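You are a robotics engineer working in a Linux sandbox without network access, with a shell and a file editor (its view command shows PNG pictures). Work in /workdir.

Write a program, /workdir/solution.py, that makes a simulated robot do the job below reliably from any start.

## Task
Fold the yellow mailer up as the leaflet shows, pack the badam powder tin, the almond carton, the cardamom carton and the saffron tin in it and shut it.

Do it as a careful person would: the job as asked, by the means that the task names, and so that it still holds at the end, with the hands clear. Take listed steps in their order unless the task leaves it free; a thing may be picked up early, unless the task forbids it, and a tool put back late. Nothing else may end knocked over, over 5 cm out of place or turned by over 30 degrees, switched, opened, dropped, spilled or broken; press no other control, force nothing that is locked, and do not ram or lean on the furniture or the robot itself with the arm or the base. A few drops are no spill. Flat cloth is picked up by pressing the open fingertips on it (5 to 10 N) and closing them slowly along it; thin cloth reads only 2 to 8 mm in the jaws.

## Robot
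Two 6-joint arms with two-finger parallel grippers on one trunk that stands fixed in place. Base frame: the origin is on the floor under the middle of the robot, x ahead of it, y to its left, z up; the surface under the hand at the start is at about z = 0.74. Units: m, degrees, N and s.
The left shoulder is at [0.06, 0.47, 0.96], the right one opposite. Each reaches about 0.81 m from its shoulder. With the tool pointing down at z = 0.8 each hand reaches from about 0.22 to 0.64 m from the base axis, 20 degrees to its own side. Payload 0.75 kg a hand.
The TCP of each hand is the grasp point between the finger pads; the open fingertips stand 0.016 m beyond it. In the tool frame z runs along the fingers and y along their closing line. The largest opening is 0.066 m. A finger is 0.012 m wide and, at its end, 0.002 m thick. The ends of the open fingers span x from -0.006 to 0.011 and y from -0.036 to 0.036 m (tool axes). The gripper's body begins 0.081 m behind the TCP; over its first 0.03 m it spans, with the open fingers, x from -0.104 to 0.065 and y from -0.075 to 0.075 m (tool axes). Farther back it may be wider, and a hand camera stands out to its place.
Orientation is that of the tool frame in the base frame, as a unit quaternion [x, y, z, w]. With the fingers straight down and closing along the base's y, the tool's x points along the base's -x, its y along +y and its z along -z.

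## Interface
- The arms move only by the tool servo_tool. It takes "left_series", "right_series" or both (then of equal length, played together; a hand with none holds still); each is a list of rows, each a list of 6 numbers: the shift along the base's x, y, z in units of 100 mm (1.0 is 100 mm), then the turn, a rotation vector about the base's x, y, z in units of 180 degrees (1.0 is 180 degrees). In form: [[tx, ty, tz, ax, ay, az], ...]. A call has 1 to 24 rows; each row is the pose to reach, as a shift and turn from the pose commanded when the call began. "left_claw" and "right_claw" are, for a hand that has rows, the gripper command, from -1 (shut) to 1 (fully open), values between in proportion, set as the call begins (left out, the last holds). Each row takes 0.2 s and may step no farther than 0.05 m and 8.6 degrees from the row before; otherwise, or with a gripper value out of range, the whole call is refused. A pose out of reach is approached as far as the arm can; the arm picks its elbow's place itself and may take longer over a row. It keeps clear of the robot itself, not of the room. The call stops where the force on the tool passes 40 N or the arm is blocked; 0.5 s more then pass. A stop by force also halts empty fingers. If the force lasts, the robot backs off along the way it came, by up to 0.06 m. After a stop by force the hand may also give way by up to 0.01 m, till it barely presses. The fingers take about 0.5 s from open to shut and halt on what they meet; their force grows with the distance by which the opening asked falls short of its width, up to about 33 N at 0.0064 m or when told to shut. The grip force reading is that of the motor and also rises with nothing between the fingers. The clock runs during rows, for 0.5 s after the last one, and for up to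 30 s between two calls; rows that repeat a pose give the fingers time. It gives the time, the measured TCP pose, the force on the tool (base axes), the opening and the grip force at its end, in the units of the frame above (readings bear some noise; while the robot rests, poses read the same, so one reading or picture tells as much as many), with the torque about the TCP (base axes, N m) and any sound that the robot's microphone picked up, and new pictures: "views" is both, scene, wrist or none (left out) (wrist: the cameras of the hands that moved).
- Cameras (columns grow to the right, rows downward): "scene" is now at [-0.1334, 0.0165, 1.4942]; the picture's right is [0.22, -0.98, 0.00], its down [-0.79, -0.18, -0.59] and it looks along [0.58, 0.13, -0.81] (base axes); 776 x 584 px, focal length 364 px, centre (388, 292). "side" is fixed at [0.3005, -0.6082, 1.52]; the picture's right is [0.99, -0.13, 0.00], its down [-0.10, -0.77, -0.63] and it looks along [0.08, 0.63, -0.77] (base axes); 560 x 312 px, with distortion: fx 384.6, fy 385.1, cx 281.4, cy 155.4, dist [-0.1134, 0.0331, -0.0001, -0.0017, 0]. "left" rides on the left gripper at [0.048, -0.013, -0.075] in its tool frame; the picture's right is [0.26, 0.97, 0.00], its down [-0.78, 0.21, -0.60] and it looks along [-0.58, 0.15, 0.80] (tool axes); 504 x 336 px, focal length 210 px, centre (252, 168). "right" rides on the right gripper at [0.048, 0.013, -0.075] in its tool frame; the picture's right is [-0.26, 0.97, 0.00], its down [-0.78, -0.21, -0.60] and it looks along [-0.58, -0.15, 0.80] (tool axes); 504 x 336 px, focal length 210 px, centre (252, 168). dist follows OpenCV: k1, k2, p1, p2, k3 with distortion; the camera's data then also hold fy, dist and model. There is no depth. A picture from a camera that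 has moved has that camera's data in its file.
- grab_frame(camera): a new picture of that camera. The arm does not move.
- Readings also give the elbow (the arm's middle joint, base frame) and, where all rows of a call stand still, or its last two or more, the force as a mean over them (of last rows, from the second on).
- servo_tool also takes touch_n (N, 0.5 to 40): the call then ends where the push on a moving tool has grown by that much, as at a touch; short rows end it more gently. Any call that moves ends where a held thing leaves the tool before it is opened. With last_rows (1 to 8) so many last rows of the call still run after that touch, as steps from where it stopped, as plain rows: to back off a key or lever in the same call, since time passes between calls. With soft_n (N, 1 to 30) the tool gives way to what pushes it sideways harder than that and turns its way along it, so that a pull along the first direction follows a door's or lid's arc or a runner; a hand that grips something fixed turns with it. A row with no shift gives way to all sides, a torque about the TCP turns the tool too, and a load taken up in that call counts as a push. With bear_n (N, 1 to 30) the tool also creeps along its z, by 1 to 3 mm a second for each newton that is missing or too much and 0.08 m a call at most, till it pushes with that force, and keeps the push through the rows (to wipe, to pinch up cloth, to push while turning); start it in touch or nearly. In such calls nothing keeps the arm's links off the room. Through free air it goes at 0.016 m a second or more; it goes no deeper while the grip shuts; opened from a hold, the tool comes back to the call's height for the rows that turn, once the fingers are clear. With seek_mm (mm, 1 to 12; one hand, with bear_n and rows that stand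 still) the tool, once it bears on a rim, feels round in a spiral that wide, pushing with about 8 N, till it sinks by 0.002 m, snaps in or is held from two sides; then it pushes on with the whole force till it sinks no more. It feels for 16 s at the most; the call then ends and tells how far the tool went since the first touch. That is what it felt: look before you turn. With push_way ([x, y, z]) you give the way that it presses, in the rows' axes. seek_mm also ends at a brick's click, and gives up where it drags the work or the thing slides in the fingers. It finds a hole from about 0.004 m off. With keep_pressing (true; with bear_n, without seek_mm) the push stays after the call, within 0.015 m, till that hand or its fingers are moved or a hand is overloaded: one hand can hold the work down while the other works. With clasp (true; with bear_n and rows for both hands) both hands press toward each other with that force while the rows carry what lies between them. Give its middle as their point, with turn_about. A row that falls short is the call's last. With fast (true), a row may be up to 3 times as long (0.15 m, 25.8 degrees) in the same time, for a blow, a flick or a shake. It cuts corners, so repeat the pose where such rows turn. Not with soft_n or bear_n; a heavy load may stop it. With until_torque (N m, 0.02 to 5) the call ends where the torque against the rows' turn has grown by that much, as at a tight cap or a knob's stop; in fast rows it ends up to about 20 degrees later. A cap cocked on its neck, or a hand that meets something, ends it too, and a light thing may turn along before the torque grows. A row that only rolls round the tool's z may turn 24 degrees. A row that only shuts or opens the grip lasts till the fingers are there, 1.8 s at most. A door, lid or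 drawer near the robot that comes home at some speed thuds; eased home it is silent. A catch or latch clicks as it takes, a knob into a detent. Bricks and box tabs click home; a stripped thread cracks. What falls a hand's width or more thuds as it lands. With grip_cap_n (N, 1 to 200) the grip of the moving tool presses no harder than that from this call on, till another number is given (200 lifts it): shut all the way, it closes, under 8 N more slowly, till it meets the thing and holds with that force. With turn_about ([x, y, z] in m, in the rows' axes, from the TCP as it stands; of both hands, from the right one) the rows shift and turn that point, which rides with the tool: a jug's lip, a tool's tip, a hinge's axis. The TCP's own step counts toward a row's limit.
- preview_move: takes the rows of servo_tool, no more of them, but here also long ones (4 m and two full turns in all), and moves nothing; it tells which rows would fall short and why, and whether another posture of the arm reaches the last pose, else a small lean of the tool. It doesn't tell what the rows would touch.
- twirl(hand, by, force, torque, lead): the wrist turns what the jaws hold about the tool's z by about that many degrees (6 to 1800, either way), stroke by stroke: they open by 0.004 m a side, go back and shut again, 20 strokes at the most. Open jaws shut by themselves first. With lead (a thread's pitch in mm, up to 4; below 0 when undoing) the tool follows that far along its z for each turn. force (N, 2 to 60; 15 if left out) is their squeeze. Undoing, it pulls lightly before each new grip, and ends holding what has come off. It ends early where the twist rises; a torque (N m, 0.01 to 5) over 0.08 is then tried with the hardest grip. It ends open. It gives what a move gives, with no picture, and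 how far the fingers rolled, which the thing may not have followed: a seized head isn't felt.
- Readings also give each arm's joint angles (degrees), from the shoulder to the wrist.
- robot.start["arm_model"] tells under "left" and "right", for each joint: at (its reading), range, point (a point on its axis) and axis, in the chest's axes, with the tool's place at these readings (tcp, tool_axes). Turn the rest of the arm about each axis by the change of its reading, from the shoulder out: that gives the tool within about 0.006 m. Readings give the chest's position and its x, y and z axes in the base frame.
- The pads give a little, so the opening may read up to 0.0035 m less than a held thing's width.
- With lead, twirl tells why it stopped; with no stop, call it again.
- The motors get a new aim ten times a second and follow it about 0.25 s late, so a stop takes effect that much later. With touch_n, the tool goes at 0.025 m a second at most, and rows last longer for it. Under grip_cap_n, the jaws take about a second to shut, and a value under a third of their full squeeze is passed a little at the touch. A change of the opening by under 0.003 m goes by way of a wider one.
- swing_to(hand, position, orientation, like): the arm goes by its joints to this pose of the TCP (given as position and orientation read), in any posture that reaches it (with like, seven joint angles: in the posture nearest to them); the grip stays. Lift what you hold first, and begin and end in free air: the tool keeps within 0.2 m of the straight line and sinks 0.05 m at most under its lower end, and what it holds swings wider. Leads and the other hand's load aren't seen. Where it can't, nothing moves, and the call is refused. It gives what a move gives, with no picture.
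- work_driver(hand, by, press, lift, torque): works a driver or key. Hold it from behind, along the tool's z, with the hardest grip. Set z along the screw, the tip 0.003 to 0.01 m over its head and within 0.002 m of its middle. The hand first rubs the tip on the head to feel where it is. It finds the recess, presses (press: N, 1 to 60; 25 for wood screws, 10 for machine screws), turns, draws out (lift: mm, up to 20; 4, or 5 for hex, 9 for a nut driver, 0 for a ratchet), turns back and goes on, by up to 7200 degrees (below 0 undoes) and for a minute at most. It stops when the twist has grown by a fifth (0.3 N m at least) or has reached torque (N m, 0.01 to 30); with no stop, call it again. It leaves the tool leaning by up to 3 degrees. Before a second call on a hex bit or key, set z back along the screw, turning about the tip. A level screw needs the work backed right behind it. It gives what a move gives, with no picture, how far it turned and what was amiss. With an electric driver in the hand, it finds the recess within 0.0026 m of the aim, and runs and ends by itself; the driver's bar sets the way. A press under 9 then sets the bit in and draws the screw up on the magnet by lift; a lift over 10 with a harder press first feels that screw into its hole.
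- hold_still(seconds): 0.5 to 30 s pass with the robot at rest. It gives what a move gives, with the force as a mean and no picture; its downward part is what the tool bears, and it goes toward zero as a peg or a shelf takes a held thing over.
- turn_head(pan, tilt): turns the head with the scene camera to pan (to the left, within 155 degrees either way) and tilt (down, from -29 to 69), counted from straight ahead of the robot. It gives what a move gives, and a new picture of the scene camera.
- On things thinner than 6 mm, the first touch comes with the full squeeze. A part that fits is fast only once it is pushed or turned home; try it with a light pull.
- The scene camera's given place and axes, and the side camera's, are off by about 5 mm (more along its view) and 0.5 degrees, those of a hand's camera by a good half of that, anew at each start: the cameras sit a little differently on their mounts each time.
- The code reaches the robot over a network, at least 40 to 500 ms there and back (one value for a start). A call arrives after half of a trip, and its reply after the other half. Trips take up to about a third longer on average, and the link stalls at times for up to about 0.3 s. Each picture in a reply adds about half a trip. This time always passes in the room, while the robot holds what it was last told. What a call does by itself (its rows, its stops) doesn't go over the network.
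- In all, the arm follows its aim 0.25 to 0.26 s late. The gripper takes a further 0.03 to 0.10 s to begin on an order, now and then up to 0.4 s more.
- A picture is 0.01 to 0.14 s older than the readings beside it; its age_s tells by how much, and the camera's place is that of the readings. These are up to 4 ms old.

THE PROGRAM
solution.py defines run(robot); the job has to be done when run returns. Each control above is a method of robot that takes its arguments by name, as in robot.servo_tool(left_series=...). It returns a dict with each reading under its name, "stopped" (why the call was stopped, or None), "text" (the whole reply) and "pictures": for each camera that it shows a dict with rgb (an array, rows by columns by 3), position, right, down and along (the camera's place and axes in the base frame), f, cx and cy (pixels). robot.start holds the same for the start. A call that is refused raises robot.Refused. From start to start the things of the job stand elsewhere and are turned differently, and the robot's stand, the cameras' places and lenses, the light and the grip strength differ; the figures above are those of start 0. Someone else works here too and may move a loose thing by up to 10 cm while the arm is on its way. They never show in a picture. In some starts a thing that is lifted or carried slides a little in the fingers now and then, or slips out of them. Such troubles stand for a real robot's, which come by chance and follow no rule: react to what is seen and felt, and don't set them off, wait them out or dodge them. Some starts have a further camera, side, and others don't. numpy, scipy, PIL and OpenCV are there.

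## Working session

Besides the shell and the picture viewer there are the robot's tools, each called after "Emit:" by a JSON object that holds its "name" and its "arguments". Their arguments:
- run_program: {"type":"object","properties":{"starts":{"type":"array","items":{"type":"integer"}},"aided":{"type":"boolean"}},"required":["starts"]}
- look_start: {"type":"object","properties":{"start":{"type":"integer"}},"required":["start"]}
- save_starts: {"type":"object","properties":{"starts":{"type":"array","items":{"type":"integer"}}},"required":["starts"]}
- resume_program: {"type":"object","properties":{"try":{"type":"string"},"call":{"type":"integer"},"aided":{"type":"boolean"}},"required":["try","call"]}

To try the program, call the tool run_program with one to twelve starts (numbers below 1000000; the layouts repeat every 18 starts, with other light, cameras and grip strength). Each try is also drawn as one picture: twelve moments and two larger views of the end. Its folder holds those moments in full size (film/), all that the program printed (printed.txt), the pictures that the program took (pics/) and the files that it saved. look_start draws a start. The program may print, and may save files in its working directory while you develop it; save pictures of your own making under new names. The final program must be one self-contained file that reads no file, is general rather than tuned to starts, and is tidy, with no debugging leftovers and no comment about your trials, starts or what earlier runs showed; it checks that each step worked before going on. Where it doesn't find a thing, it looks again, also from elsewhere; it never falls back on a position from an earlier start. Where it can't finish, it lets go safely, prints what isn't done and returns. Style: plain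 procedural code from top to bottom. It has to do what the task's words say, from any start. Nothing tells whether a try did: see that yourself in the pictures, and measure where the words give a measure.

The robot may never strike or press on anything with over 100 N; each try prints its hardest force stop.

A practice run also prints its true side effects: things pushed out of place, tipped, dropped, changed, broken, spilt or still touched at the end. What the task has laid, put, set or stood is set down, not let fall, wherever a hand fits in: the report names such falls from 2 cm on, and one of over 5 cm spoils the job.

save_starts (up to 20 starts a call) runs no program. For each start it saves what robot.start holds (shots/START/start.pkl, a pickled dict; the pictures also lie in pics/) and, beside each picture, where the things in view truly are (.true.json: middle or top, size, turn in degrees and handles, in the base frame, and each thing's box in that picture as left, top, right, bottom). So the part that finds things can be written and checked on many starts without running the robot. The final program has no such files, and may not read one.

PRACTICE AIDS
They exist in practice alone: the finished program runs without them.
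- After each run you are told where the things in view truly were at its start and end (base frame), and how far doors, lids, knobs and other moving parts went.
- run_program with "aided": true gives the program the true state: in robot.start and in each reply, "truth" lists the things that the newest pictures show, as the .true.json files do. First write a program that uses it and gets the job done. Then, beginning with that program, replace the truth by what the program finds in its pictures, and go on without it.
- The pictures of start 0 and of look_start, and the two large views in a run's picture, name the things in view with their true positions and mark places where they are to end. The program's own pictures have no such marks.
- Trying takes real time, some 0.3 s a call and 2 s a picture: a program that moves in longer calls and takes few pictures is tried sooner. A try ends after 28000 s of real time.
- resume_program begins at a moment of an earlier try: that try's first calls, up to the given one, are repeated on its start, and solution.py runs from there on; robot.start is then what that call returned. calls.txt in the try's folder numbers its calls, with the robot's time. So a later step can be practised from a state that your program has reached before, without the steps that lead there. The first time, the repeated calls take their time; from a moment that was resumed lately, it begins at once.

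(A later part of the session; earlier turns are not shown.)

```bash
cd /workdir && cat src/c_see.py
```

```text
ERROR_SPREAD = np.array([1.2, 0.5, 0.5, 3.5, 3.5, 3.5, 16, 12, 2, 3, 3, 4, 0.3, 0.3, 0.3])
TABLE_COLOUR = np.array([65, 88, 80])
PLACE = ['x', 'y', 'yaw']
NEAR, MIDWAY, FAR = (338, 0, 0), (366, 0, 0), (435, 0, 0)
HEAD_TILT = 54


def shifted(camera, change):
    return dict(camera, p=camera['p'] + change[:3], R=turn(change[3:]) @ camera['R'])


def mounted(camera, errors):
    p, R = true_tool(camera['name'], camera['q'], errors)
    return dict(camera, p=p + R @ (camera['mount'][0] + errors[9:12]), R=R @ turn(errors[12:]) @ camera['mount'][1])


def project(camera, points):
    d = (points - camera['p']) @ camera['R']
    return d[..., :2] / np.maximum(d[..., 2:], 5) * camera['f'] + camera['centre']


def sample(image, pixels):
    pixels = np.asarray(pixels, np.float32)
    return cv2.remap(image, pixels[..., 0], pixels[..., 1], cv2.INTER_LINEAR)


def level_grid(x, y, height):
    return np.dstack(np.meshgrid(x, y, TABLE + height, indexing='ij'))


def view_of(name):
    """The newest picture of a camera, its colours balanced on the table, with the camera's corrected place."""
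    picture = now['pictures'][name]
    camera = dict(name=name, f=picture['f'], centre=np.array([picture['cx'], picture['cy']]) - 0.5,
                  p=1000 * np.array(picture['position']), R=np.array([picture['right'], picture['down'], picture['along']]).T)
    if name in SIDE:
        q = read_joints(name)
        p, R = forward(name, q)[:2]
        camera = mounted(dict(camera, q=q, mount=((camera['p'] - p) @ R, R.T @ camera['R'])), arm[name]['errors'])
    else:
        camera = shifted(camera, now['head error'])
    rgb = picture['rgb'].astype(np.float32)
    if name not in now['gains']:
        seen = sample(rgb[:180] if name in SIDE else rgb, project(camera, level_grid(np.arange(220, 660, 8), np.arange(-390, 290, 8), 0)))
        table = seen[(seen[..., 1] > 1.05 * seen[..., 0]) & (seen[..., 2] > 0.7 * seen[..., 1]) & (seen[..., 1] > 40)]
        if len(table) > 200:
            now['gains'][name] = np.float32(TABLE_COLOUR / np.median(table, 0))
    rgb *= now['gains'].get(name, 1)
    (r, g, b), light = cv2.split(rgb), rgb.sum(2) + 20
    yellow = cv2.GaussianBlur((np.minimum(r, 2.5 * g - 1.1 * r) - b) / light, (0, 0), 0.7)
    green = cv2.GaussianBlur((g - r) / light, (0, 0), 1)
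    bare = (yellow < 0.1) & ((green > 0.04) | (light > 270))
    return dict(camera, rgb=rgb, green=green, warm=r - b, card=np.float32(yellow > 0.2) - bare)


def silhouette(camera, state, shrink=1):
    mask = np.zeros(camera['card'][::shrink, ::shrink].shape, np.uint8)
    for corners in placed(FACES, state).values():
        pixels = np.int32(16 / shrink * project(camera, corners.reshape(-1, 3)))
        cv2.fillConvexPoly(mask, cv2.convexHull(pixels), 1, shift=4)
    return mask


def normals(rim):
    across = (rim[:, 2] - rim[:, 0])[:, ::-1] * [1, -1]
    return across / (np.linalg.norm(across, axis=1, keepdims=True) + 1e-9)


def match_edges(camera, state, reach):
    """Points of the mailer's outline by panel, where its edge is seen near each, and the outline's normals there."""
    pixels = project(camera, np.vstack(list(placed(RIMS, state).values())))
    mask = np.float32(silhouette(camera, state))
    normal = normals(pixels)
    across = ((pixels[:, 1] - pixels[:, 0]) * normal).sum(1)
    beside = sample(mask, pixels[:, :2].mean(1)[:, None] + (normal * (abs(across)[:, None] / 2 + 2.5))[:, None] * [[-1], [1]])
    outward = np.round(beside[:, 0] - beside[:, 1])
    normal *= outward[:, None]
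    outer = np.arange(len(pixels)), np.int32(across * outward > 0)
    k = np.arange(-reach - 3, reach + 3.1, 0.5)
    line = pixels[outer][:, None] + normal[:, None] * k[:, None]
    card, level = sample(camera['card'], line), sample(camera['warm'], line)
    fall = level[:, 4:-8] - level[:, 8:-4]
    score = fall * (card[:, :-12] > 0.5) * (card[:, 12:] < -0.5)
    weight = np.maximum(fall, 0) ** 2 * (abs(np.arange(fall.shape[1]) - score.argmax(1)[:, None]) <= 4)
    found = pixels[outer] + normal * ((weight * k[6:-6]).sum(1) / (weight.sum(1) + 1e-9))[:, None]
    good = score.max(1) > 4
    flat, owner = np.vstack(list(RIMS.values()))[outer], np.repeat(list(RIMS), [len(rim) for rim in RIMS.values()])
    return {name: flat[good & (owner == name)] for name in RIMS}, found[good], normal[good]


def edge_misfit(camera, state, matches):
    points, found, normal = matches
    return ((project(camera, np.vstack(list(placed(points, state).values()))) - found) * normal).sum(1)


def fit_camera(camera, reaches, stiffness):
    """The shift and turn of a camera that put the mailer's outline on the edges seen, and how well they do."""
    change = np.zeros(6)
    for reach in reaches:
        matches = match_edges(shifted(camera, change), box, reach)
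        hold = np.maximum(stiffness, np.repeat([reach / 10 if reach > 10 else 0, 0], 3))
        fit = least_squares(lambda x: np.r_[edge_misfit(shifted(camera, x), box, matches), x * hold], change, loss='cauchy', f_scale=reach / 6)
        change = fit.x
    return change, fit.jac.T @ fit.jac, abs(fit.fun[:-6]) < 0.7


def fit_arm(hand, sightings):
    """The joint offsets, shift of the arm and error of the camera's mount that explain the sightings."""
    def misfit(errors):
        parts = [errors / ERROR_SPREAD]
        for seen, weight in sightings:
            model = mounted(seen, errors)
            parts.append(weight @ np.r_[model['p'] - seen['p'], turn_vector(model['R'] @ seen['R'].T)])
        return np.concatenate(parts)

    arm[hand]['errors'] = least_squares(misfit, arm[hand]['errors'], loss='soft_l1', x_scale=ERROR_SPREAD).x


def fit_mailer(cameras, reaches=(8, 5, 3, 3), folds=()):
    """Fit the mailer's place and these folds to its outline; gives the share of the outline that is explained."""
    names = PLACE + list(folds)
    first = np.array([box[name] for name in names])
    hold = np.r_[0.01, 0.01, 0.01, np.full(len(folds), 0.3)]

    def misfit(values):
        state = dict(box, **dict(zip(names, values)))
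        return np.concatenate([(values - first) * hold] + [edge_misfit(camera, state, mine) for camera, mine in zip(cameras, matches)])

    for reach in reaches:
        matches = [match_edges(camera, box, reach) for camera in cameras]
        fit = least_squares(misfit, [box[name] for name in names], loss='cauchy', f_scale=reach / 5, max_nfev=8)
        box.update(zip(names, fit.x))
    return (abs(fit.fun[len(names):]) < 1).sum() / max(len(fit.fun) - len(names), 80)


def scan_fold(cameras, name, reach):
    for changes in (np.arange(-reach, reach + 1, 3), (-1, 0, 1)):
        box[name] += max(changes, key=lambda change: agreement(cameras, {**box, name: box[name] + change}) - 0.05 * abs(change))


def parked(hand):
    return np.array([330, 330 * SIDE[hand], 950, 0, 0, 0, 0])


def blank_lies_still():
    camera, before = view_of('scene'), dict(box)
    if fit_mailer([camera]) > 0.6 and max(abs(box[key] - before[key]) for key in PLACE) < 1.5:
        box.update(before)
    elif not find_mailer(camera, before['yaw'] + np.arange(-45, 46, 3)):
        box.update(before)
    return box == before


def calibrate():
    """Learn each arm's true geometry from how its camera sees the flat blank."""
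    stations = [(350, 200, 110, 0, 0, -90), (350, 150, 70, 0, 0, -45), (300, 125, 70, 0, 0, 0), (350, 140, 70, 25, 10, 0), (400, 120, 70, 0, 0, 70),
                (400, 110, 60, -20, -35, 0), (440, 110, 70, -12, -45, -90), (480, 130, 70, -20, -20, -90), (440, 140, 70, 0, 0, -135),
                (420, 120, 70, 0, -15, -180), (340, 150, 60, 20, 5, -90)]
    sightings = {hand: [] for hand in SIDE}
    for x, y, height, lean_x, lean_y, yaw in stations:
        move({hand: [x, s * y + box['y'] / 2, TABLE + height, lean_x, s * lean_y, s * yaw, 0] for hand, s in SIDE.items()}, dwell=1, views='both')
        for hand in SIDE if blank_lies_still() else ():
            camera = view_of(hand)
            change, information, close = fit_camera(camera, (40, 30, 20, 12, 8, 5, 4, 4), 0.05)
            if close.sum() > 40 and close.mean() > 0.6:
                spread = np.linalg.inv(information) + np.diag(np.repeat([0.3, 0.05], 3) ** 2)
                sightings[hand].append((shifted(camera, change), np.linalg.cholesky(np.linalg.inv(spread)).T))
                fit_arm(hand, sightings[hand])


def looking(hand):
    return on(hand, -10, 215, 140, 0, -14, -90)


def look(expected=None):
    """Measure the mailer's place and folds with all three cameras; the folds expected to have changed are searched widely."""
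    expected = expected or {}
    move({hand: [np.r_[looking(hand)[:5], arm[hand]['pose'][5], 0], looking(hand)] for hand in SIDE}, dwell=1, views='both', grip=dict.fromkeys(SIDE, 66))
    measure([view_of(name) for name in ('scene', *SIDE)], expected)
    seen(now['quality'])


def measure(cameras, expected):
    before = dict(box)
    box.update(expected)
    if fit_mailer(cameras[:1], (16, 8, 4)) < 0.5 and not find_mailer(cameras[0], before['yaw'] + np.arange(-45, 46, 3)):
        box.update({key: before[key] for key in PLACE})
    fit_mailer(cameras, (10, 5))
    stages = [{name: before[name] + share * (angle - before[name]) for name, angle in expected.items()} for share in np.linspace(0, 1.2, 37)]
    box.update(max(stages, key=lambda stage: agreement(cameras, {**box, **stage})))
    for name in expected:
        if not name.endswith('top'):
            scan_fold(cameras, name, 39)
    now['quality'] = fit_mailer(cameras, (10, 6, 4, 3), [name for name in PANELS if box[name] and not name.endswith('top')])
    for name, panel in PANELS.items():
        if name.endswith('ear') and box[panel[0]] > 60:
            scan_fold(cameras, name, 15)


def find_mailer(camera, yaws):
    """Search the table for the mailer's shape, as it is folded now."""
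    x, y = np.arange(100, 660, 4), np.arange(-560, 560, 4)
    card, around = sample(camera['card'], project(camera, level_grid(x, y, CARD))), np.arange(-336, 337, 4)
    best, guess = 0, dict(box)
    for yaw in yaws:
        shape = sample(np.float32(silhouette(camera, dict(guess, yaw=yaw))), project(camera, level_grid(around + guess['x'], around + guess['y'], CARD)))
        score = cv2.filter2D(card, -1, shape / shape.sum(), borderType=cv2.BORDER_CONSTANT)
        if score.max() > best:
            best, (i, j) = score.max(), np.unravel_index(score.argmax(), score.shape)
            box.update(x=x[i], y=y[j], yaw=yaw)
    return fit_mailer([camera]) > 0.6


def in_sight(camera, state, points):
    """Which of these points no panel hides from the camera."""
    seen = np.ones(len(points), bool)
    for name, (R, t) in panel_frames(state).items():
        eye, mine, corners = (camera['p'] - t) @ R - [0, 0, CARD / 2], (points - t) @ R - [0, 0, CARD / 2], FACES[name][0, :, :2]
        through = (mine + (eye - mine) * mine[:, 2:] / (mine[:, 2:] - eye[2] + 1e-9))[:, :2]
        seen &= ~((mine[:, 2] * np.sign(eye[2]) < -2) & ((through > corners.min(0)) & (through < corners.max(0))).all(1))
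    return seen


def agreement(cameras, state):
    """How well the pictures show card where this state has card, and dark lines where its cut edges cross card."""
    edges, total = np.vstack(list(placed(CUT_EDGES, state).values())), 0
    for camera in cameras:
        pixels = project(camera, edges)
        line = pixels[:, :2].mean(1)[:, None] + normals(pixels)[:, None] * [[-3], [0], [3]]
        red, on_card = np.log(sample(camera['rgb'], line)[..., 0] + 20), (sample(camera['card'], line)[:, ::2] > 0.5).all(1)
        darker = np.minimum(red.max(1) - red[:, 1], 0.4) - 0.1
        total += darker[on_card & in_sight(camera, state, edges[:, :2].mean(1))].sum()
        total += 0.015 * camera['card'][::2, ::2][silhouette(camera, state, 2) > 0].sum()
    return total
```

```bash
cd /workdir && cat src/e_fold.py src/g_lid.py
```

```text
def behind(name, point, angles, lean, yaw=0, width=0, gap=0, lean_along=(0, 0)):
    """The pose that puts the outer fingertip behind this point of a panel, the fingers leaning over its crease."""
    inward, b = -np.r_[PANELS[name][2], 0], np.radians(lean)
    tip = spot(name, np.r_[point, -gap], angles)
    middle = tip + (width / 2 + 1) * (inward * np.cos(b) + [0, 0, np.sin(b)])
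    return at(*middle, *(lean * inward[:2] + lean_along), yaw)


def holding(name, point, angles, slant, near_yaw):
    """The pose that pinches a panel at this point of the flat blank, the fingers aimed at its crease but for the slant."""
    R = rz(box['yaw']) @ panel_frames(angles)[name][0]
    z, y = R @ rz(slant) @ -np.r_[PANELS[name][2], 0], R[:, 2]
    tip = at(*spot(name, np.r_[point, CARD / 2], angles))[:3]
    poses = [pose_of(tip, np.c_[np.cross(k * y, z), k * y, z], near_yaw) for k in (1, -1)]
    return min(poses, key=lambda pose: abs(pose[5] - near_yaw))


def slide_blank(goal):
    """Slide the blank over the table under both hands' fingertips, and make up for what the arms lag."""
    flat = box['back wall'] < 10
    spots = {hand: (15 + 1.5 * s * box['yaw'], 130, 3.5, 0, -8, -90) if flat else (-14, 90, 4, 7, -20, -90) for hand, s in SIDE.items()}

    def fingers():
        return {hand: on(hand, *spots[hand]) for hand in SIDE}

    press(fingers(), 6)
    paths = {hand: [] for hand in SIDE}
    for box['x'], box['y'], box['yaw'] in np.linspace([box['x'], box['y'], box['yaw']], goal, 6)[1:]:
        for hand, pose in fingers().items():
            paths[hand].append(pose + 6 * PUSH)
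    move(paths, step=4, swing=2)
    move({hand: paths[hand][-1] + (paths[hand][-1] - read_pose(hand)) * [1, 1, 0, 0, 0, 0, 0] for hand in SIDE}, step=3)
    move({hand: np.r_[read_pose(hand)[:2], paths[hand][-1][2:6], 0] for hand in SIDE}, step=5)
    rise(SIDE, 90)


def at_edge(hand, name, edge, out, height, lean=10):
    return behind(name, np.add(edge, [0, SIDE[hand] * out]), {}, lean, 0, 48, -height)


def curl(hand, name, edge):
    """Press a fingertip against a flat side panel's edge and lift it by friction till the card keeps a bend."""
    def path(*steps):
        return {hand: [at_edge(hand, name, edge, *step) for step in steps]}

    move(path((6, 90), (6, 8)), grip={hand: 48})
    move(path((5, -0.5), (-6, -0.5)), step=3)
    move(path((-7, 10), (-10, 22, 13), (-14, 30, 16), (-18, 37, 20)), step=1.5)
    say('curled', hand)
    move(path((8, 30, 28)), step=15)


def slip_under(hand, name, edge):
    def path(*steps):
        return {hand: [at_edge(hand, name, edge, *step, 32) for step in steps]}

    move(path((9, 50), (9, 8)), grip={hand: 48})
    move(path((7, 2), (-12, 2), (-17, 26)), step=3)


def ear_edge(hand, end):
    return 96 * PANELS[end + ' wall'][2][0], 166.2 * SIDE[hand]


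def curl_ear(hand, end):
    other = OTHER[hand]
    press({other: on(other, ear_edge(hand, end)[0], 50, CARD, 0, -20, -90)})
    curl(hand, f'{hand} {end} ear', ear_edge(hand, end))
    rise(SIDE, 90)


def swing_by_ear(hand, end, holder, slant, steps):
    """Swing the front or back wall up by its ear, through steps of the wall's and the ear's angle."""
    wall, ear = f'{end} wall', f'{hand} {end} ear'

    def by_ear(angle, bend):
        return holding(ear, np.multiply(ear_edge(hand, end), [1.04, 0.85]), {wall: angle, ear: bend}, slant, angle)

    press({OTHER[hand]: at(*holder)})
    slip_under(hand, ear, ear_edge(hand, end))
    move({hand: by_ear(0, 42)}, step=4)
    move({hand: by_ear(0, 42)}, grip={hand: 0})
    say('pinched', hand)
    if not 1.2 < opening(hand) < 5:
        raise Failed(f'the {ear} is not between the fingers')
    move({hand: [by_ear(*step) for step in steps]}, step=4, swing=3, dwell=10)
    say('swung', hand)
    let_go(hand, 80)
    rise(SIDE, 100)


def fold_front_wall():
    wall = 'front wall'

    def pushing(angle, gap=0):
        lean, sideways = np.interp(angle, [25, 45, 110], [25, 30, 15]), np.interp(angle, [30, 90], [0, -20])
        return behind(wall, (-117, 35), {wall: angle}, lean, -90, 24, gap, (0, sideways))

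    press({'right': at(40, -20, 5, 3, 33, 90)})
    under = [behind(wall, (u, 35), {}, 22, -90, 24, -height) for u, height in ((-134, 70), (-134, 25), (-130, 4), (-119, 5))]
    move({'left': under[:2]}, grip={'left': 24})
    move({'left': under[2:]}, step=3)
    say('under', 'left')
    move({'left': [pushing(angle) for angle in np.linspace(25, 90, 5)]}, step=5, grip={'left': 24})
    say('90', 'left')
    move({'left': [pushing(angle) for angle in np.linspace(90, 158, 6)]}, step=5)
    say('over', 'left')
    ask('hold_still', seconds=10)
    move({'left': [pushing(angle) for angle in np.linspace(158, 85, 6)]}, step=10)
    rise(SIDE, 100)
    say('front')


def fold_back_wall():
    wing = 'right lid wing'

    def by_wing(angle):
        bend = np.interp(angle, [90, 140], [0, -9])
        return holding(wing, (222, -128), {'back wall': angle, 'lid': bend, wing: bend}, 15, angle - 180)

    first = box['back wall']
    press({'left': at(-30, 195, 5, 0, -35, -90)})
    move({'right': [drawn_back(by_wing(first), 70) + 40 * UP, drawn_back(by_wing(first), 50)]}, grip={'right': 50})
    move({'right': by_wing(first)}, step=10)
    move({'right': by_wing(first)}, grip={'right': 0})
    say('wing', 'right')
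    for a, b in ((first, 100), (100, 130), (130, 157)):
        move({'right': [by_wing(angle) for angle in np.linspace(a, b, 6)]}, step=10, swing=4)
        say(b, 'right')
    ask('hold_still', seconds=20)
    move({'right': [by_wing(angle) for angle in np.linspace(157, 88, 8)]}, step=15, swing=5)
    let_go('right')
    rise(SIDE, 100)
    say('back')


def holder(hand):
    return on(hand, -14, 55, CARD, 7, -12, 90)


def ear_push(hand, end, angle):
    ear, k = f'{hand} {end} ear', PANELS[end + ' wall'][2][0]
    lean = (8, -20) if k < 0 else (np.interp(angle, [0, 110], [-12, 26]), np.interp(angle, [50, 110], [-50, -42]))
    u, v, w = spot(ear, np.array([k * 96, SIDE[hand] * 151, -2]), {end + ' wall': 81, ear: angle})
    return on(hand, u, abs(v), w, *lean, 90)


def fold_ear(hand, end):
    """Push an ear well past square while the other hand holds the base and keeps the wall from leaning in."""
    press({OTHER[hand]: on(OTHER[hand], -41, 55, CARD, 7, -12, 90) if end == 'front' else on(OTHER[hand], 4, 55, CARD, 0, -12, 90)})
    say('held')
    first = ear_push(hand, end, -35)
    move({hand: [turned(hand, first), first + on(hand, 0, 45, 60) - at(0, 0, 0), first]}, grip={hand: 0})
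    move({hand: [ear_push(hand, end, angle) for angle in np.linspace(-10, 40, 3)]}, step=6)
    say(end, hand)
    move({hand: [ear_push(hand, end, angle) for angle in np.linspace(40, 132, 6)]}, step=6)
    say(end, hand)
    ask('hold_still', seconds=10)
    last = ear_push(hand, end, 70)
    move({hand: [ear_push(hand, end, 100), last, drawn_back(last, 80), on(hand, 0, 230, 110, 0, -20, 90)]}, step=15)
    rise(SIDE, 110)


def square_wall(end):
    """Push the front or back wall upright again."""
    def pushing(angle, gap=0):
        if end == 'front':
            return behind('front wall', (-117, 45), {'front wall': angle + 4}, 12, 90, 0, gap, (0, -20))
        return at(*spot('left lid wing', (205, 125, -1 - gap), {'back wall': angle}), -8, -40, 90)

    first = pushing(box[end + ' wall'] - 4, 12)
    press({'right': holder('right')})
    move({'left': [turned('left', first), drawn_back(first, 70), first]}, grip={'left': 0})
    move({'left': pushing(91)}, step=4, dwell=10)
    say(end, 'left')
    move({'left': [first, drawn_back(first, 70)]}, step=15)
    rise(SIDE, 110)


def side_angles(hand, outer, top):
    return {hand + ' outer wall': outer, hand + ' wall top': top, hand + ' inner wall': top}


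def side_lift(hand, angle):
    lean_u = np.interp(angle, [20, 70], [0, 20])
    return behind(hand + ' inner wall', (-angle / 5, 227 * SIDE[hand]), side_angles(hand, angle, angle / 2), np.interp(angle, [30, 70], [32, 20]), 0, 48, 0, (lean_u, 0))


def side_roll(hand, outer, top, lean, width, gap=0):
    return behind(hand + ' inner wall', (-22, 218 * SIDE[hand]), side_angles(hand, outer, top), lean, 0, -width - 4, gap, (17, 0))


def astride(hand, height, width):
    return on(hand, -22, 110.5 - width / 2, height, 17)


def raise_side(hand):
    """Tilt the mailer so that a finger gets under the side flap, and swing the flap up."""
    other, flap, edge = OTHER[hand], hand + ' inner wall', (-10, 238.3 * SIDE[hand])
    level, beside = tilting(hand, 0), [at_edge(hand, flap, edge, 12, height, 32) for height in (60, 8)]
    move({other: [turned(other, level), drawn_back(level, 70), drawn_back(level, 40)], hand: [turned(hand, beside[0]), *beside]}, grip={other: 30, hand: 48})
    move({other: level}, step=10)
    move({other: level}, grip={other: 0})
    say('wall', other)
    move({other: tilting(hand, 5)}, step=4)
    say('tilted', other)
    move({hand: [at_edge(hand, flap, edge, out, 3, 32) for out in (8, -9)]}, step=4)
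    move({other: [level, level + 6 * PUSH]}, step=4, swing=2.5)
    say('under', hand, other)
    move({hand: at_edge(hand, flap, edge, -17, 26, 32)}, step=4)
    move({hand: [side_lift(hand, angle) for angle in np.linspace(14, 76, 8)]}, step=8)
    say('lifted', hand, other)
    move({hand: [side_lift(hand, angle) for angle in (70, 55, 40)] + [drawn_back(side_lift(hand, 40), 50)]}, step=15)
    move({other: level})
    let_go(other, 50, 30)
    rise(SIDE, 120)


def roll_side(hand):
    """Lead the inner wall over the ears under one finger and down inside, till the fingers stand astride the wall."""
    first, clicks = side_roll(hand, 30, 10, 24, 54, 10), now['clicks'] + 2
    press({OTHER[hand]: holder(OTHER[hand])})
    move({hand: [on(hand, -20, 260, 150, 10, -14), first + 40 * UP, first]}, grip={hand: 54})
    move({hand: [side_roll(hand, *step, 54) for step in ((45, 15, 24), (58, 26, 24), (70, 32, 22), (82, 39, 18), (88, 46, 12))]}, step=8)
    say('level', hand)
    move({hand: side_roll(hand, 88, 58, 5, 48)}, step=5, grip={hand: 48})
    for height, width in ((44, 41), (29, 37), (25, 28), (27, 20)):
        move({hand: astride(hand, height, width)}, step=5, grip={hand: width})
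        say(width, hand)
    move({hand: astride(hand, 30, 12)}, step=5, grip={hand: 0})
    seat_tabs(hand, clicks)


def seat_tabs(hand, clicks):
    """Squeeze the wall till the tabs are over their slots, stroke it down with a light grip till they click, and press them home."""
    pose = astride(hand, 32, 12)
    for attempt in range(4):
        for width, squeeze in ((15, 200), (0, 200), (0, 2)):
            move({hand: pose}, step=5, dwell=2, grip={hand: width}, squeeze=squeeze)
        say(tab(hand), hand)
        for depth in range(6, 27, 4):
            if now['clicks'] < clicks:
                move({hand: pose - depth * UP}, step=2)
                say(tab(hand), hand)
        if now['clicks'] >= clicks:
            break
    move({hand: read_pose(hand)}, step=5, grip={hand: 30})
    move({hand: drawn_back(pose, 70)})
    if now['clicks'] < clicks:
        raise Failed(f'the {hand} tabs did not click')
    top = on(hand, -12, 103.5, 66, 17, 0, 60)
    move({hand: [top + 40 * UP, top + 8 * UP]}, grip={hand: 0})
    move({hand: [top, top + 12 * PUSH]}, step=4, swing=2.5)
    say(tab(hand), hand)
    rise(SIDE, 120)


def tilting(hand, angle):
    """The pose in which the other hand, pinching the front wall, has rolled the mailer over the far side flap's edge."""
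    s = SIDE[hand]
    pose = holding('front wall', (-110, -60 * s), {'front wall': box['front wall']}, 15 * s, -90 * s)
    pivot, R = at(0, -238 * s, 0)[:3], turn(rz(box['yaw'])[:, 0] * s * angle)
    return pose_of(pivot + R @ (pose[:3] - pivot), R @ axes_of(pose), pose[5])


def by_flap(angle):
    return holding('tuck flap', (285, 64), {'back wall': 87, 'tuck flap': angle}, 57, 90 - 0.9 * angle)


def by_wing(hand, lid, angle):
    wing, s = hand + ' lid wing', SIDE[hand]
    return holding(wing, (213, 138 * s), {'back wall': 87, 'lid': lid, wing: angle}, -51 * s, s * (angle - 90))


def astride_crease(lid, flap, down_flap):
    """The pose of open fingers with the near tip this far down the tuck flap and the far tip on the lid."""
    angles = {'back wall': 88, 'lid': lid, 'tuck flap': flap}
    near = spot('tuck flap', np.array([259 + down_flap, 35, 0]), angles)
    line = spot('lid', np.linspace([180, 35, 0], [259, 35, 0], 200), angles)
    far = line[abs(np.linalg.norm(line - near, axis=1) - 58).argmin()]
    return at(*(near + far) / 2, np.degrees(np.arcsin((far - near)[2] / 58)), np.interp(lid, [42, 60], [-20, -5]), -90)


def on_wall_top(hand, u, v):
    return on(hand, u, v, 66, 6, -42, 0)


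def crease_flap():
    press({'right': on_wall_top('right', -8, 101)}, 12)
    move({'left': [turned('left', by_flap(0)), drawn_back(by_flap(0), 130), drawn_back(by_flap(0), 50)]}, grip={'left': 50})
    move({'left': by_flap(0)}, step=10)
    move({'left': by_flap(0)}, grip={'left': 0})
    say('flap', 'left')
    move({'left': [by_flap(angle) for angle in np.linspace(0, 122, 9)]}, step=10, swing=5)
    say('folded', 'left', 'right')
    ask('hold_still', seconds=10)
    move({'left': [by_flap(angle) for angle in np.linspace(122, 66, 4)]}, step=10, swing=5)
    let_go('left', 80, 30)
    rise(['right'], 150)
    say('rest')


def tuck_wings():
    first = {hand: by_wing(hand, 0, 0) for hand in SIDE}
    move({hand: [on(hand, 0, 230, 200, 0, -30, -90), drawn_back(first[hand], 60)] for hand in SIDE}, grip=dict.fromkeys(SIDE, 40))
    move(first, step=8)
    move(first, grip=dict.fromkeys(SIDE, 0))
    say('wings', *SIDE)
    move({hand: [by_wing(hand, 0, angle) for angle in np.linspace(0, 92, 8)] for hand in SIDE}, step=8, swing=4)
    move({hand: [by_wing(hand, lid, 92) for lid in np.linspace(0, 43, 6)] for hand in SIDE}, step=8, swing=4)
    say('swung', *SIDE)


def leave_wing(hand):
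    pose = arm[hand]['pose']
    move({hand: pose}, grip={hand: 16})
    move({hand: [drawn_back(pose, 35), on(hand, -60, 170, 140, 55, -5, -20)]}, step=15)


def shut_lid():
    leave_wing('left')
    first = astride_crease(43, 68, 35)
    move({'left': [on('left', -20, 170, 220, 0, -20, -90), first + 55 * UP, first + 15 * UP]}, grip={'left': 58})
    move({'left': first + 2 * PUSH}, step=4)
    say('on lid', 'left')
    leave_wing('right')
    say('off', 'left')
    move({'right': on('right', -20, 215, 130, 5, -5, 0)})
    press({'right': on_wall_top('right', 22, 107)}, 14)
    say('held', 'right')
    for step in ((48, 85, 38), (53, 108, 40), (62, 113, 40), (73, 110, 38), (81, 94, 19), (87, 60, 9)):
        move({'left': astride_crease(*step) + 4 * PUSH}, step=5, swing=3)
        say(step, 'left')
    rise(['left'], 110, grip={'left': 58})
    say('up')
    press({'left': at(-45, 0, 66, 0, -25, -90)}, 12)
    say('down', 'left')
    ask('hold_still', seconds=15)
    rise(SIDE, 150)
```

```bash
cd /workdir && cat src/d_goods.py src/h_job.py src/dev.py
```

```text
GOODS = {
    'almond carton': dict(size=(75, 46, 20), label=(68, 39), tint=(1, 0, -1), place=(4, 44)),
    'cardamom carton': dict(size=(62, 40, 18), label=(56, 34), tint=(-1, 3, -2), place=(4, -47)),
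    'badam powder tin': dict(size=(56, 56, 26), label=(42, 42), tint=(0, -1, 1), place=(26, -3)),
    'saffron tin': dict(size=(38, 38, 17), label=(28, 28), tint=(1, -1.5, 0.5), place=(-28, -3))}
places = {}


def outside(size, yaw, offsets):
    """How far outside of a round or square-cornered thing these offsets from its middle lie."""
    if size[0] == size[1]:
        return np.hypot(offsets[..., 0], offsets[..., 1]) - size[0] / 2
    return (abs(offsets[..., :2] @ rz(yaw)[:2, :2]) - np.array(size[:2]) / 2).max(-1)


def search_good(camera, name, middle, reach, cell, floor=0):
    """The best match within reach for a good's white label in its coloured rim: x, y and yaw, contrast and tint."""
    good = GOODS[name]
    grid = level_grid(*(c + np.arange(-r - 50, r + 50.1, cell) for c, r in zip(middle, reach)), floor + good['size'][2])
    rgb = sample(camera['rgb'], project(camera, grid))
    white = np.log(rgb.min(2) + 25)
    tint = (rgb / (rgb.sum(2, keepdims=True) + 20) - TABLE_COLOUR / TABLE_COLOUR.sum()) @ good['tint']
    best = (-1,)
    for yaw in range(0, 180 if good['size'][0] > good['size'][1] else 1, int(2 * cell)):
        distance = outside(good['label'], yaw, level_grid(*[np.arange(-48, 48.1, cell)] * 2, 0))
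        inner, outer = (np.maximum(2.5 - abs(distance - band), 0) for band in (-2.5, 2.5))
        contrast = cv2.filter2D(white, -1, inner / inner.sum() - outer / outer.sum())
        rim = cv2.filter2D(tint, -1, outer / outer.sum())
        score = np.maximum(contrast, 0) * np.clip(rim, 0.01, 0.05)
        k = np.unravel_index(score.argmax(), score.shape)
        if score[k] > best[0]:
            best = score[k], np.r_[grid[k][:2], yaw], contrast[k], rim[k]
    return best[1:]


def spot_goods(names):
    """Find goods with the head camera, turning the head if one is not seen."""
    for pan in (None, 15, -15, 0):
        if pan is None:
            ask('grab_frame', camera='scene')
        else:
            ask('turn_head', pan=pan, tilt=HEAD_TILT)
        camera = view_of('scene')
        for name in names:
            place, contrast, tint = search_good(camera, name, (430, -50), (200, 430), 2)
            places[name] = place if contrast > 0.35 and tint > 0.05 else None
        names = [name for name in names if places[name] is None]
        if not names and not pan:
            return
    raise Failed(f'the {names[0]} was not found')


def gripping(x, y, yaw, tilt, height):
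    """The pose that holds a thing level with its foot at this height, the fingers tilted toward the camera's side."""
    return np.r_[x, y, TABLE + 7 + height, -tilt * rz(yaw)[:2, 0], yaw, 0]


def obstacles(but):
    """Points on the robot's plate, the leaflet, the mailer's raised panels and the other goods."""
    across = np.arange(-500, 500, 10)
    points = [level_grid([130, 150, 170], across, 93), level_grid([675], across, 20), level_grid([690], across, 100)]
    points += [rim[rim[..., 2] > TABLE + 8] for rim in placed(RIMS, box).values()]
    for name, (x, y, yaw) in places.items():
        top = level_grid(*[np.arange(-44, 45, 4)] * 2, GOODS[name]['size'][2])
        if name != but:
            points.append(top[outside(GOODS[name]['size'], yaw, top) < 1] + [x, y, 0])
    return np.vstack([mine.reshape(-1, 3) for mine in points])


def room(hand, pose, points):
    """The margin that the open hand has in this pose, to these points and to the limits of the arm."""
    q = joints_for(hand, pose)
    if q is None:
        return -99
    x, y, back = ((points - pose[:3]) @ axes_of(pose) * [1, 1, -1]).T
    flare = np.clip(back, 0, 68) * 0.41
    parts = [(abs(x) - 5 - flare, abs(y) - 35 - flare, -back, back - 91), (abs(x) - 29, abs(y) - 82, 87 - back, back - 220),
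             (abs(x - 45) - 26, abs(y) - 39, 77 - back, back - 116), (abs(x + 70) - 43, abs(y) - 25, 100 - back, back - 153)]
    return min(min(np.max(part, 0).min() for part in parts), q[2] - 24, q[4] - 10, 170 - abs(q[5]))


def grips(hand, name, tilts):
    """The ways to pick a good up, as margin, yaw and tilt, the best first."""
    (x, y, yaw), size, points = places[name], GOODS[name]['size'], obstacles(name)
    yaws = [a for a in yaw + np.arange(-540, 541, 180 if size[0] > size[1] else 15) if -230 < a * SIDE[hand] < 170]
    ways = [(min(room(hand, drawn_back(gripping(x, y, a, tilt, 0), back), points) for back in (0, 70)), a, tilt) for a in yaws for tilt in tilts
            if abs(a - np.degrees(np.arctan2(y - 470 * SIDE[hand], x - 60))) < 172]
    return sorted((way for way in ways if way[0] > 0), key=lambda way: -min(way[0], 10) + way[2] / 10 + abs(way[1] + 120 * SIDE[hand]) / 100)


def pick(hand, name, yaw, tilt):
    """Look at a good from close by till it is seen to lie still, then grip and lift it."""
    size = GOODS[name]['size']
    hover = drawn_back(gripping(*places[name][:2], yaw, tilt, 0), 70)
    move({hand: [turned(hand, hover), hover + 25 * UP, hover]}, grip={hand: 66}, dwell=1, views='wrist')
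    for tolerance in (15, 2.5):
        place, contrast, tint = search_good(view_of(hand), name, places[name][:2], (8, 8), 1)
        change = place - places[name]
        sighted(name, place, contrast, tint)
        if contrast < 0.3 or np.hypot(*change[:2]) > tolerance or abs(wrapped(change[2], 180)) > 15:
            raise Failed(f'the {name} has moved')
        places[name], yaw = place, yaw + wrapped(change[2], 180)
        grip = gripping(*place[:2], yaw, tilt, 0)
        move({hand: drawn_back(grip, 40)} if tolerance > 5 else {hand: grip}, step=6, views='wrist' if tolerance > 5 else None)
    move({hand: grip}, grip={hand: 0}, squeeze=20, dwell=3)
    say('picked', hand)
    move({hand: grip + 38 * UP}, step=15)
    if abs(opening(hand) - size[1] + 1) > 4:
        raise Failed(f'the {name} is not in the hand')
    return yaw


def set_down(hand, name, pose):
    move({hand: pose + 25 * UP}, step=15)
    move({hand: pose}, step=5)
    say('set', hand)
    move({hand: pose}, grip={hand: GOODS[name]['size'][1] + 7})
    move({hand: pose + 88 * UP}, step=15)


def free_room(camera, name):
    """A grid over the table with each point's distance from the table's edges, the other goods and the room that folding needs."""
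    grid = level_grid(np.arange(180, 670, 4), np.arange(-520, 520, 4), 0)
    x, y = grid[..., 0], grid[..., 1]
    green = np.mean(sample(camera['green'], project(camera, grid))[15:-5] > 0.05, 0) > 0.55
    free = np.uint8((y > y[0, green].min() - 14) & (y < y[0, green].max() + 14) & (x > 180) & (x < 665))
    for near, far, half in ((180, 510, 243), (400, 470, 290), (510, 680, 195)):
        free[(x >= near) & (x <= far) & (abs(y) < half)] = 0
    for place in np.linspace([box[key] for key in PLACE], NEAR, 8):
        for corners in placed(FACES, dict(zip(PLACE, place))).values():
            cv2.fillPoly(free, [np.int32((corners[0] - grid[0, 0])[:, 1::-1] / 4 + 0.5)], 0)
    return grid, 4 * cv2.distanceTransform(free, cv2.DIST_L2, 5)


def margins(grid, free, size, yaw):
    return cv2.erode(free, np.uint8(outside(size, yaw, level_grid(*[np.arange(-48, 49, 4)] * 2, 0)) < 0), borderValue=0)


def in_the_way(name):
    grid, free = free_room(view_of('scene'), name)
    i, j = np.int32((places[name][:2] - grid[0, 0, :2]) / 4 + 0.5)
    return margins(grid, free, GOODS[name]['size'], places[name][2])[i, j] < 4


def put_aside(name):
    """Move a good to the best free spot outside of the room that folding needs."""
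    size, (x, y, lying) = GOODS[name]['size'], places[name]
    hand, points = 'left' if y > 0 else 'right', obstacles(name)
    grid, free = free_room(view_of('scene'), name)
    spots = []
    for end in (0, 45, 90, 135) if size[0] > size[1] else (0,):
        margin = margins(grid, free, size, end)
        reach = np.hypot(grid[..., 0] - 60, grid[..., 1] - 470 * SIDE[hand])
        cost = np.hypot(grid[..., 0] - x, grid[..., 1] - y) / 40 + np.maximum(abs(reach - 420) - 110, 0) / 8 - np.minimum(margin, 24)
        spots += [(c, *point[:2], end) for c, point in zip(cost[margin >= 8], grid[margin >= 8])]
    ways = grips(hand, name, (0, 15, 27, 36))
    for cost, x, y, end in sorted(spots) if ways else ():
        if outside(size, end, points - [x, y, 0]).min() < 22:
            continue
        for margin, yaw, tilt in ways[:4]:
            goal = gripping(x, y, yaw + wrapped(end - lying, 180), tilt, 0)
            if room(hand, goal, points) > 5 and abs(goal[5] - np.degrees(np.arctan2(y - 470 * SIDE[hand], x - 60))) < 172:
                pick(hand, name, yaw, tilt)
                move({hand: goal + 38 * UP})
                return set_down(hand, name, goal)
    raise Failed(f'there is no way to put the {name} aside')


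def pack(name):
    (u, v), width = GOODS[name]['place'], GOODS[name]['size'][1]
    hand, tilt = 'left' if places[name][1] > 0 else 'right', 0.55 * (u + 23)
    ways = grips(hand, name, [tilt])
    if not ways:
        return put_aside(name)
    first, last = pick(hand, name, *ways[0][1:]), box['yaw'] - 180 * SIDE[hand]
    wide, goal = on(hand, -50, 290, 0)[:2], gripping(*at(u, v, 0)[:2], last, tilt, CARD)
    move({hand: [gripping(*wide, first, tilt, 38), gripping(*wide, last, tilt, 38), gripping(*on(hand, u, 175, 0)[:2], last, tilt, 82)]})
    move({hand: goal + 79 * UP}, step=20)
    set_down(hand, name, goal)
    if abs(v) > 30:
        start, end = (at(u, np.sign(v) * side, 11, tilt, 0, -180 * SIDE[hand]) for side in (abs(v) - width / 2 - 16, 75 - width))
        move({hand: start + 40 * UP}, grip={hand: 0})
        move({hand: [start, end]}, step=5)
        move({hand: [start, start + 85 * UP]}, step=15)


def recover():
    """Let go and draw both hands clear."""
    for hand in SIDE:
        for back, up in ((0, 0), (40, 0), (0, 120)):
            pose = drawn_back(arm[hand]['pose'] * (1 - PUSH), back)
            with suppress(Failed):
                move({hand: pose + UP * max(TABLE + up - pose[2], 0)}, step=12, grip={hand: min(opening(hand) + 14, 66)} if back == up else None)
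    rise(SIDE, 120)


def achieve(what, action, observe, done, tries=3):
    for attempt in range(tries):
        if done():
            return
        mark(what)
        try:
            action()
        except Failed as trouble:
            say(str(trouble)[:70])
            recover()
        observe()
    if not done():
        raise Failed(what)


def survey():
    move({hand: [np.r_[parked(hand)[:5], arm[hand]['pose'][5], 0], parked(hand)] for hand in SIDE}, grip=dict.fromkeys(SIDE, 66))
    spot_goods(GOODS)


def slide_to(goal):
    achieve(f'slide {goal[0]}', lambda: slide_blank(goal), look, lambda: (abs(np.array([box[key] for key in PLACE]) - goal) < [9, 8, 2.5]).all())


def fold(action, expected, least):
    name = next(iter(expected))
    achieve(name, action, lambda: look(expected), lambda: box[name] > least)


def prepare():
    ask('turn_head', pan=0, tilt=HEAD_TILT)
    survey()
    box.update(zip(PLACE, NEAR))
    if not find_mailer(view_of('scene'), range(-180, 180, 3)):
        raise Failed('the mailer was not found')
    now['head error'] = fit_camera(view_of('scene'), (4, 3), np.repeat([0.2, 2], 3))[0]
    anchor()
    calibrate()
    survey()
    for name in GOODS:
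        achieve('aside ' + name, lambda: put_aside(name), survey, lambda: not in_the_way(name), 4)


def fold_walls():
    slide_to(NEAR)
    fold(lambda: curl_ear('right', 'back'), {'right back ear': 12}, 4)
    fold(lambda: swing_by_ear('right', 'back', (10, -10, 5, 32, -12, -90), 30, ((20, 40), (40, 32), (60, 20), (80, 5), (102, -9))), {'back wall': 46, 'right back ear': 6}, 30)
    slide_to(FAR)
    fold(lambda: curl_ear('left', 'front'), {'left front ear': 12}, 4)
    fold(lambda: swing_by_ear('left', 'front', (-30, -20, 4, 0, 25, 90), 8, ((18, 42), (38, 44))), {'front wall': 17, 'left front ear': 21}, 8)
    fold(fold_front_wall, {'front wall': 86, 'left front ear': -12, 'right front ear': -12}, 60)
    slide_to(MIDWAY)
    fold(fold_back_wall, {'back wall': 86, 'right back ear': -2, 'left back ear': -5}, 70)
    slide_to(FAR)


def fold_sides():
    for hand in ('right', 'left'):
        for end in ('front', 'back'):
            fold(lambda: fold_ear(hand, end), {f'{hand} {end} ear': 81}, 60)
    for hand in SIDE:
        fold(lambda: raise_side(hand), {hand + ' outer wall': 42, hand + ' wall top': 6, hand + ' inner wall': 15}, 25)
        for end in ('front', 'back'):
            fold(lambda: square_wall(end), {end + ' wall': 86}, 82.5)
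        fold(lambda: roll_side(hand), side_angles(hand, 90, 90), 84)


def packed(name):
    return (abs(in_box(places[name])[:2]) < [60, 95]).all()


def pack_goods():
    survey()
    for name in GOODS:
        achieve('pack ' + name, lambda: pack(name), survey, lambda: packed(name), 4)
    goods()


def shut():
    look()
    fold(crease_flap, {'tuck flap': 67}, 55)
    fold(lambda: (tuck_wings(), shut_lid()), {'lid': 92, 'tuck flap': 87, 'left lid wing': 88, 'right lid wing': 88}, 86)


import pickle,glob,copy,time,traceback
np.set_printoptions(precision=1,suppress=True,linewidth=200)
LOG=[];TRUTH={};N=[0];_ask=ask;TAG=['']
def note(r):
    for t in r.get('truth') or []: TRUTH[t['name'].replace('yellow mailer ','')]=dict(t,n=N[0])
def snap(): return copy.deepcopy(dict(arm=arm,now={k:v for k,v in now.items() if k not in('robot','reply','pictures')},box=box,places=places))
def ask(control,**a):
    if LOG and LOG[-1]['n']==N[0]: LOG[-1].setdefault('after',snap())
    r=_ask(control,**a);N[0]+=1;note(r)
    for k in r:
        if not k.startswith(('left_','right_','chest','head','clock','stopped','text','pictures','truth','arm_model','stops so','taken')) and 'joints allow' not in k: print(N[0],k,r[k])
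    if r.get('stopped'): print(N[0],'STOP',r['stopped'][:90])
    LOG.append(dict(n=N[0],state=snap(),tag=TAG[0],r={k:v for k,v in r.items() if k!='arm_model'}))
    return r
def mark(t):
    TAG[0]=t;print('MARK',N[0],t)
    if LOG: LOG[-1]['state']=snap()
def restore(robot,run,n):
    L=pickle.load(open(f'/workdir/runs/{run}/log.pkl','rb'))
    for l in L:
        if l['n']<=n: N[0]=l['n'];note(l['r']);LOG.append(dict(l,r={k:v for k,v in l['r'].items() if k!='pictures'}));st=l.get('after',l['state'])
    LOG[-1].pop('after',None)
    arm.update(copy.deepcopy(st['arm']));now.update(copy.deepcopy(st['now']),robot=robot,reply=robot.start);box.update(copy.deepcopy(st['box']));places.update(st.get('places',{}));now['pictures']={}
    for h in SIDE: arm[h].setdefault('synced',True)
    now.setdefault('clicks',0)
def tbox():
    A=[0];t=TRUTH['yellow mailer'];Bq=[complex(*t['centre'][:2])*1000]
    for n,uv in {'left outer wall':108.2j,'right outer wall':-108.2j,'back wall':66.5,'front wall':-66.5}.items():
        if n in TRUTH and TRUTH[n]['n']==t['n']: A.append(uv);Bq.append(complex(*TRUTH[n]['pivot'][:2])*1000)
    A=np.array(A);Bq=np.array(Bq);r=((Bq-Bq.mean())*np.conj(A-A.mean())).sum()+3000*np.exp(1j*np.radians((t['yaw']+180)%180-90));r/=abs(r);c=Bq.mean()-r*A.mean()
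    return np.array([c.real,c.imag,np.degrees(np.angle(r))])
def ang(n): return TRUTH[n]['now']
LAST={}
def angles(tag=''):
    t=TRUTH['yellow mailer'];cur={''.join(w[0] for w in n.split()):t['now'] for n,t in sorted(TRUTH.items()) if 'now' in t}
    cur.update(x=t['centre'][0]*1000,y=t['centre'][1]*1000,z=t['centre'][2]*1000-741,yaw=t['yaw']+90,tilt=t['tilt'])
    ch={k:v for k,v in cur.items() if abs(v-LAST.get(k,0))>1.5};LAST.update(ch)
    print(N[0],tag,' '.join('%s:%.0f'%kv for kv in ch.items()),end=' ')
def angles_old(tag=''):
    t=TRUTH['yellow mailer']
    print(' ',N[0],tag,'box',*[round(v*1000) for v in t['centre']],round(t['yaw']+90),t['tilt'],' '.join(''.join(w[0] for w in n.split())+':%.0f'%t['now']+('?' if t['n']!=N[0] else '') for n,t in sorted(TRUTH.items()) if abs(t.get('now',0))>1.9))
def show(h,tag=''):
    r=now['reply'];print('|',h[0],'off',*(in_box(read_pose(h))-in_box(arm[h]['pose'])).round().astype(int),'F%.0f'%np.linalg.norm(r[h+'_wrist_force']),'w%.1f'%opening(h),end=' ')
def run(robot):
    import sys
    out=sys.stdout;sys.stdout=open('out.txt','w')
    try: main(robot)
    except Failed as e: print('ERR',e)
    except Exception: print(traceback.format_exc()[-600:])
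    finally:
        sys.stdout.close();sys.stdout=out
        LOG[-1].setdefault('after',snap());pickle.dump(LOG,open('log.pkl','wb'))
def mine(p):
    t,b=now['frame'];return np.r_[rz(b[2]-t[2])[:2,:2]@(p[:2]-t[:2])+b[:2],p[2]+b[2]-t[2]]
def anchor(): now['frame']=tbox(),np.array([box[k] for k in PLACE])
def seen(q):
    bad=['%s %.0f/%.0f'%(''.join(w[0] for w in n.split()),box[n],ang(n)) for n in PANELS if n in TRUTH and TRUTH[n]['n']==N[0] and abs(box[n]-ang(n))>4]
    say('LOOK q%.2f e%s %s;'%(q,np.array([box[k] for k in PLACE])-mine(tbox()),','.join(bad)))
def sighted(name,place,c,t):
    e=place-mine(np.array(find(name)));e[2]=wrapped(e[2],180)*('cart' in name);print(N[0],name[:4],e,'c%.2f t%.2f'%(c,t))
def say(tag,*hands):
    angles(tag)
    if LOG: LOG[-1]['state']=snap()
    for h in hands: show(h)
    print()
def peek(): ask('grab_frame',camera='scene')
def tab(h):
    o,t,i=[np.radians(ang(h+n)) for n in(' outer wall',' wall top',' inner wall')]
    return 'tab v%.1f z%.1f g%.0f'%(108.2+63.1*np.cos(o)+6.8*np.cos(o+t)+64.1*np.cos(o+t+i),1.4+63.1*np.sin(o)+6.8*np.sin(o+t)+64.1*np.sin(o+t+i),now['reply'][h+'_gripper_force'])
def find(name):
    t=TRUTH[name];return t['centre'][0]*1000,t['centre'][1]*1000,t['yaw']
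def goods():
    print(*['%s %s y%.0f t%s'%(n[:3],in_box(np.array(TRUTH[n]['centre'])*1000).round(),wrapped(TRUTH[n]['yaw']-box['yaw'],180),TRUTH[n]['tilt']) for n in GOODS])
```

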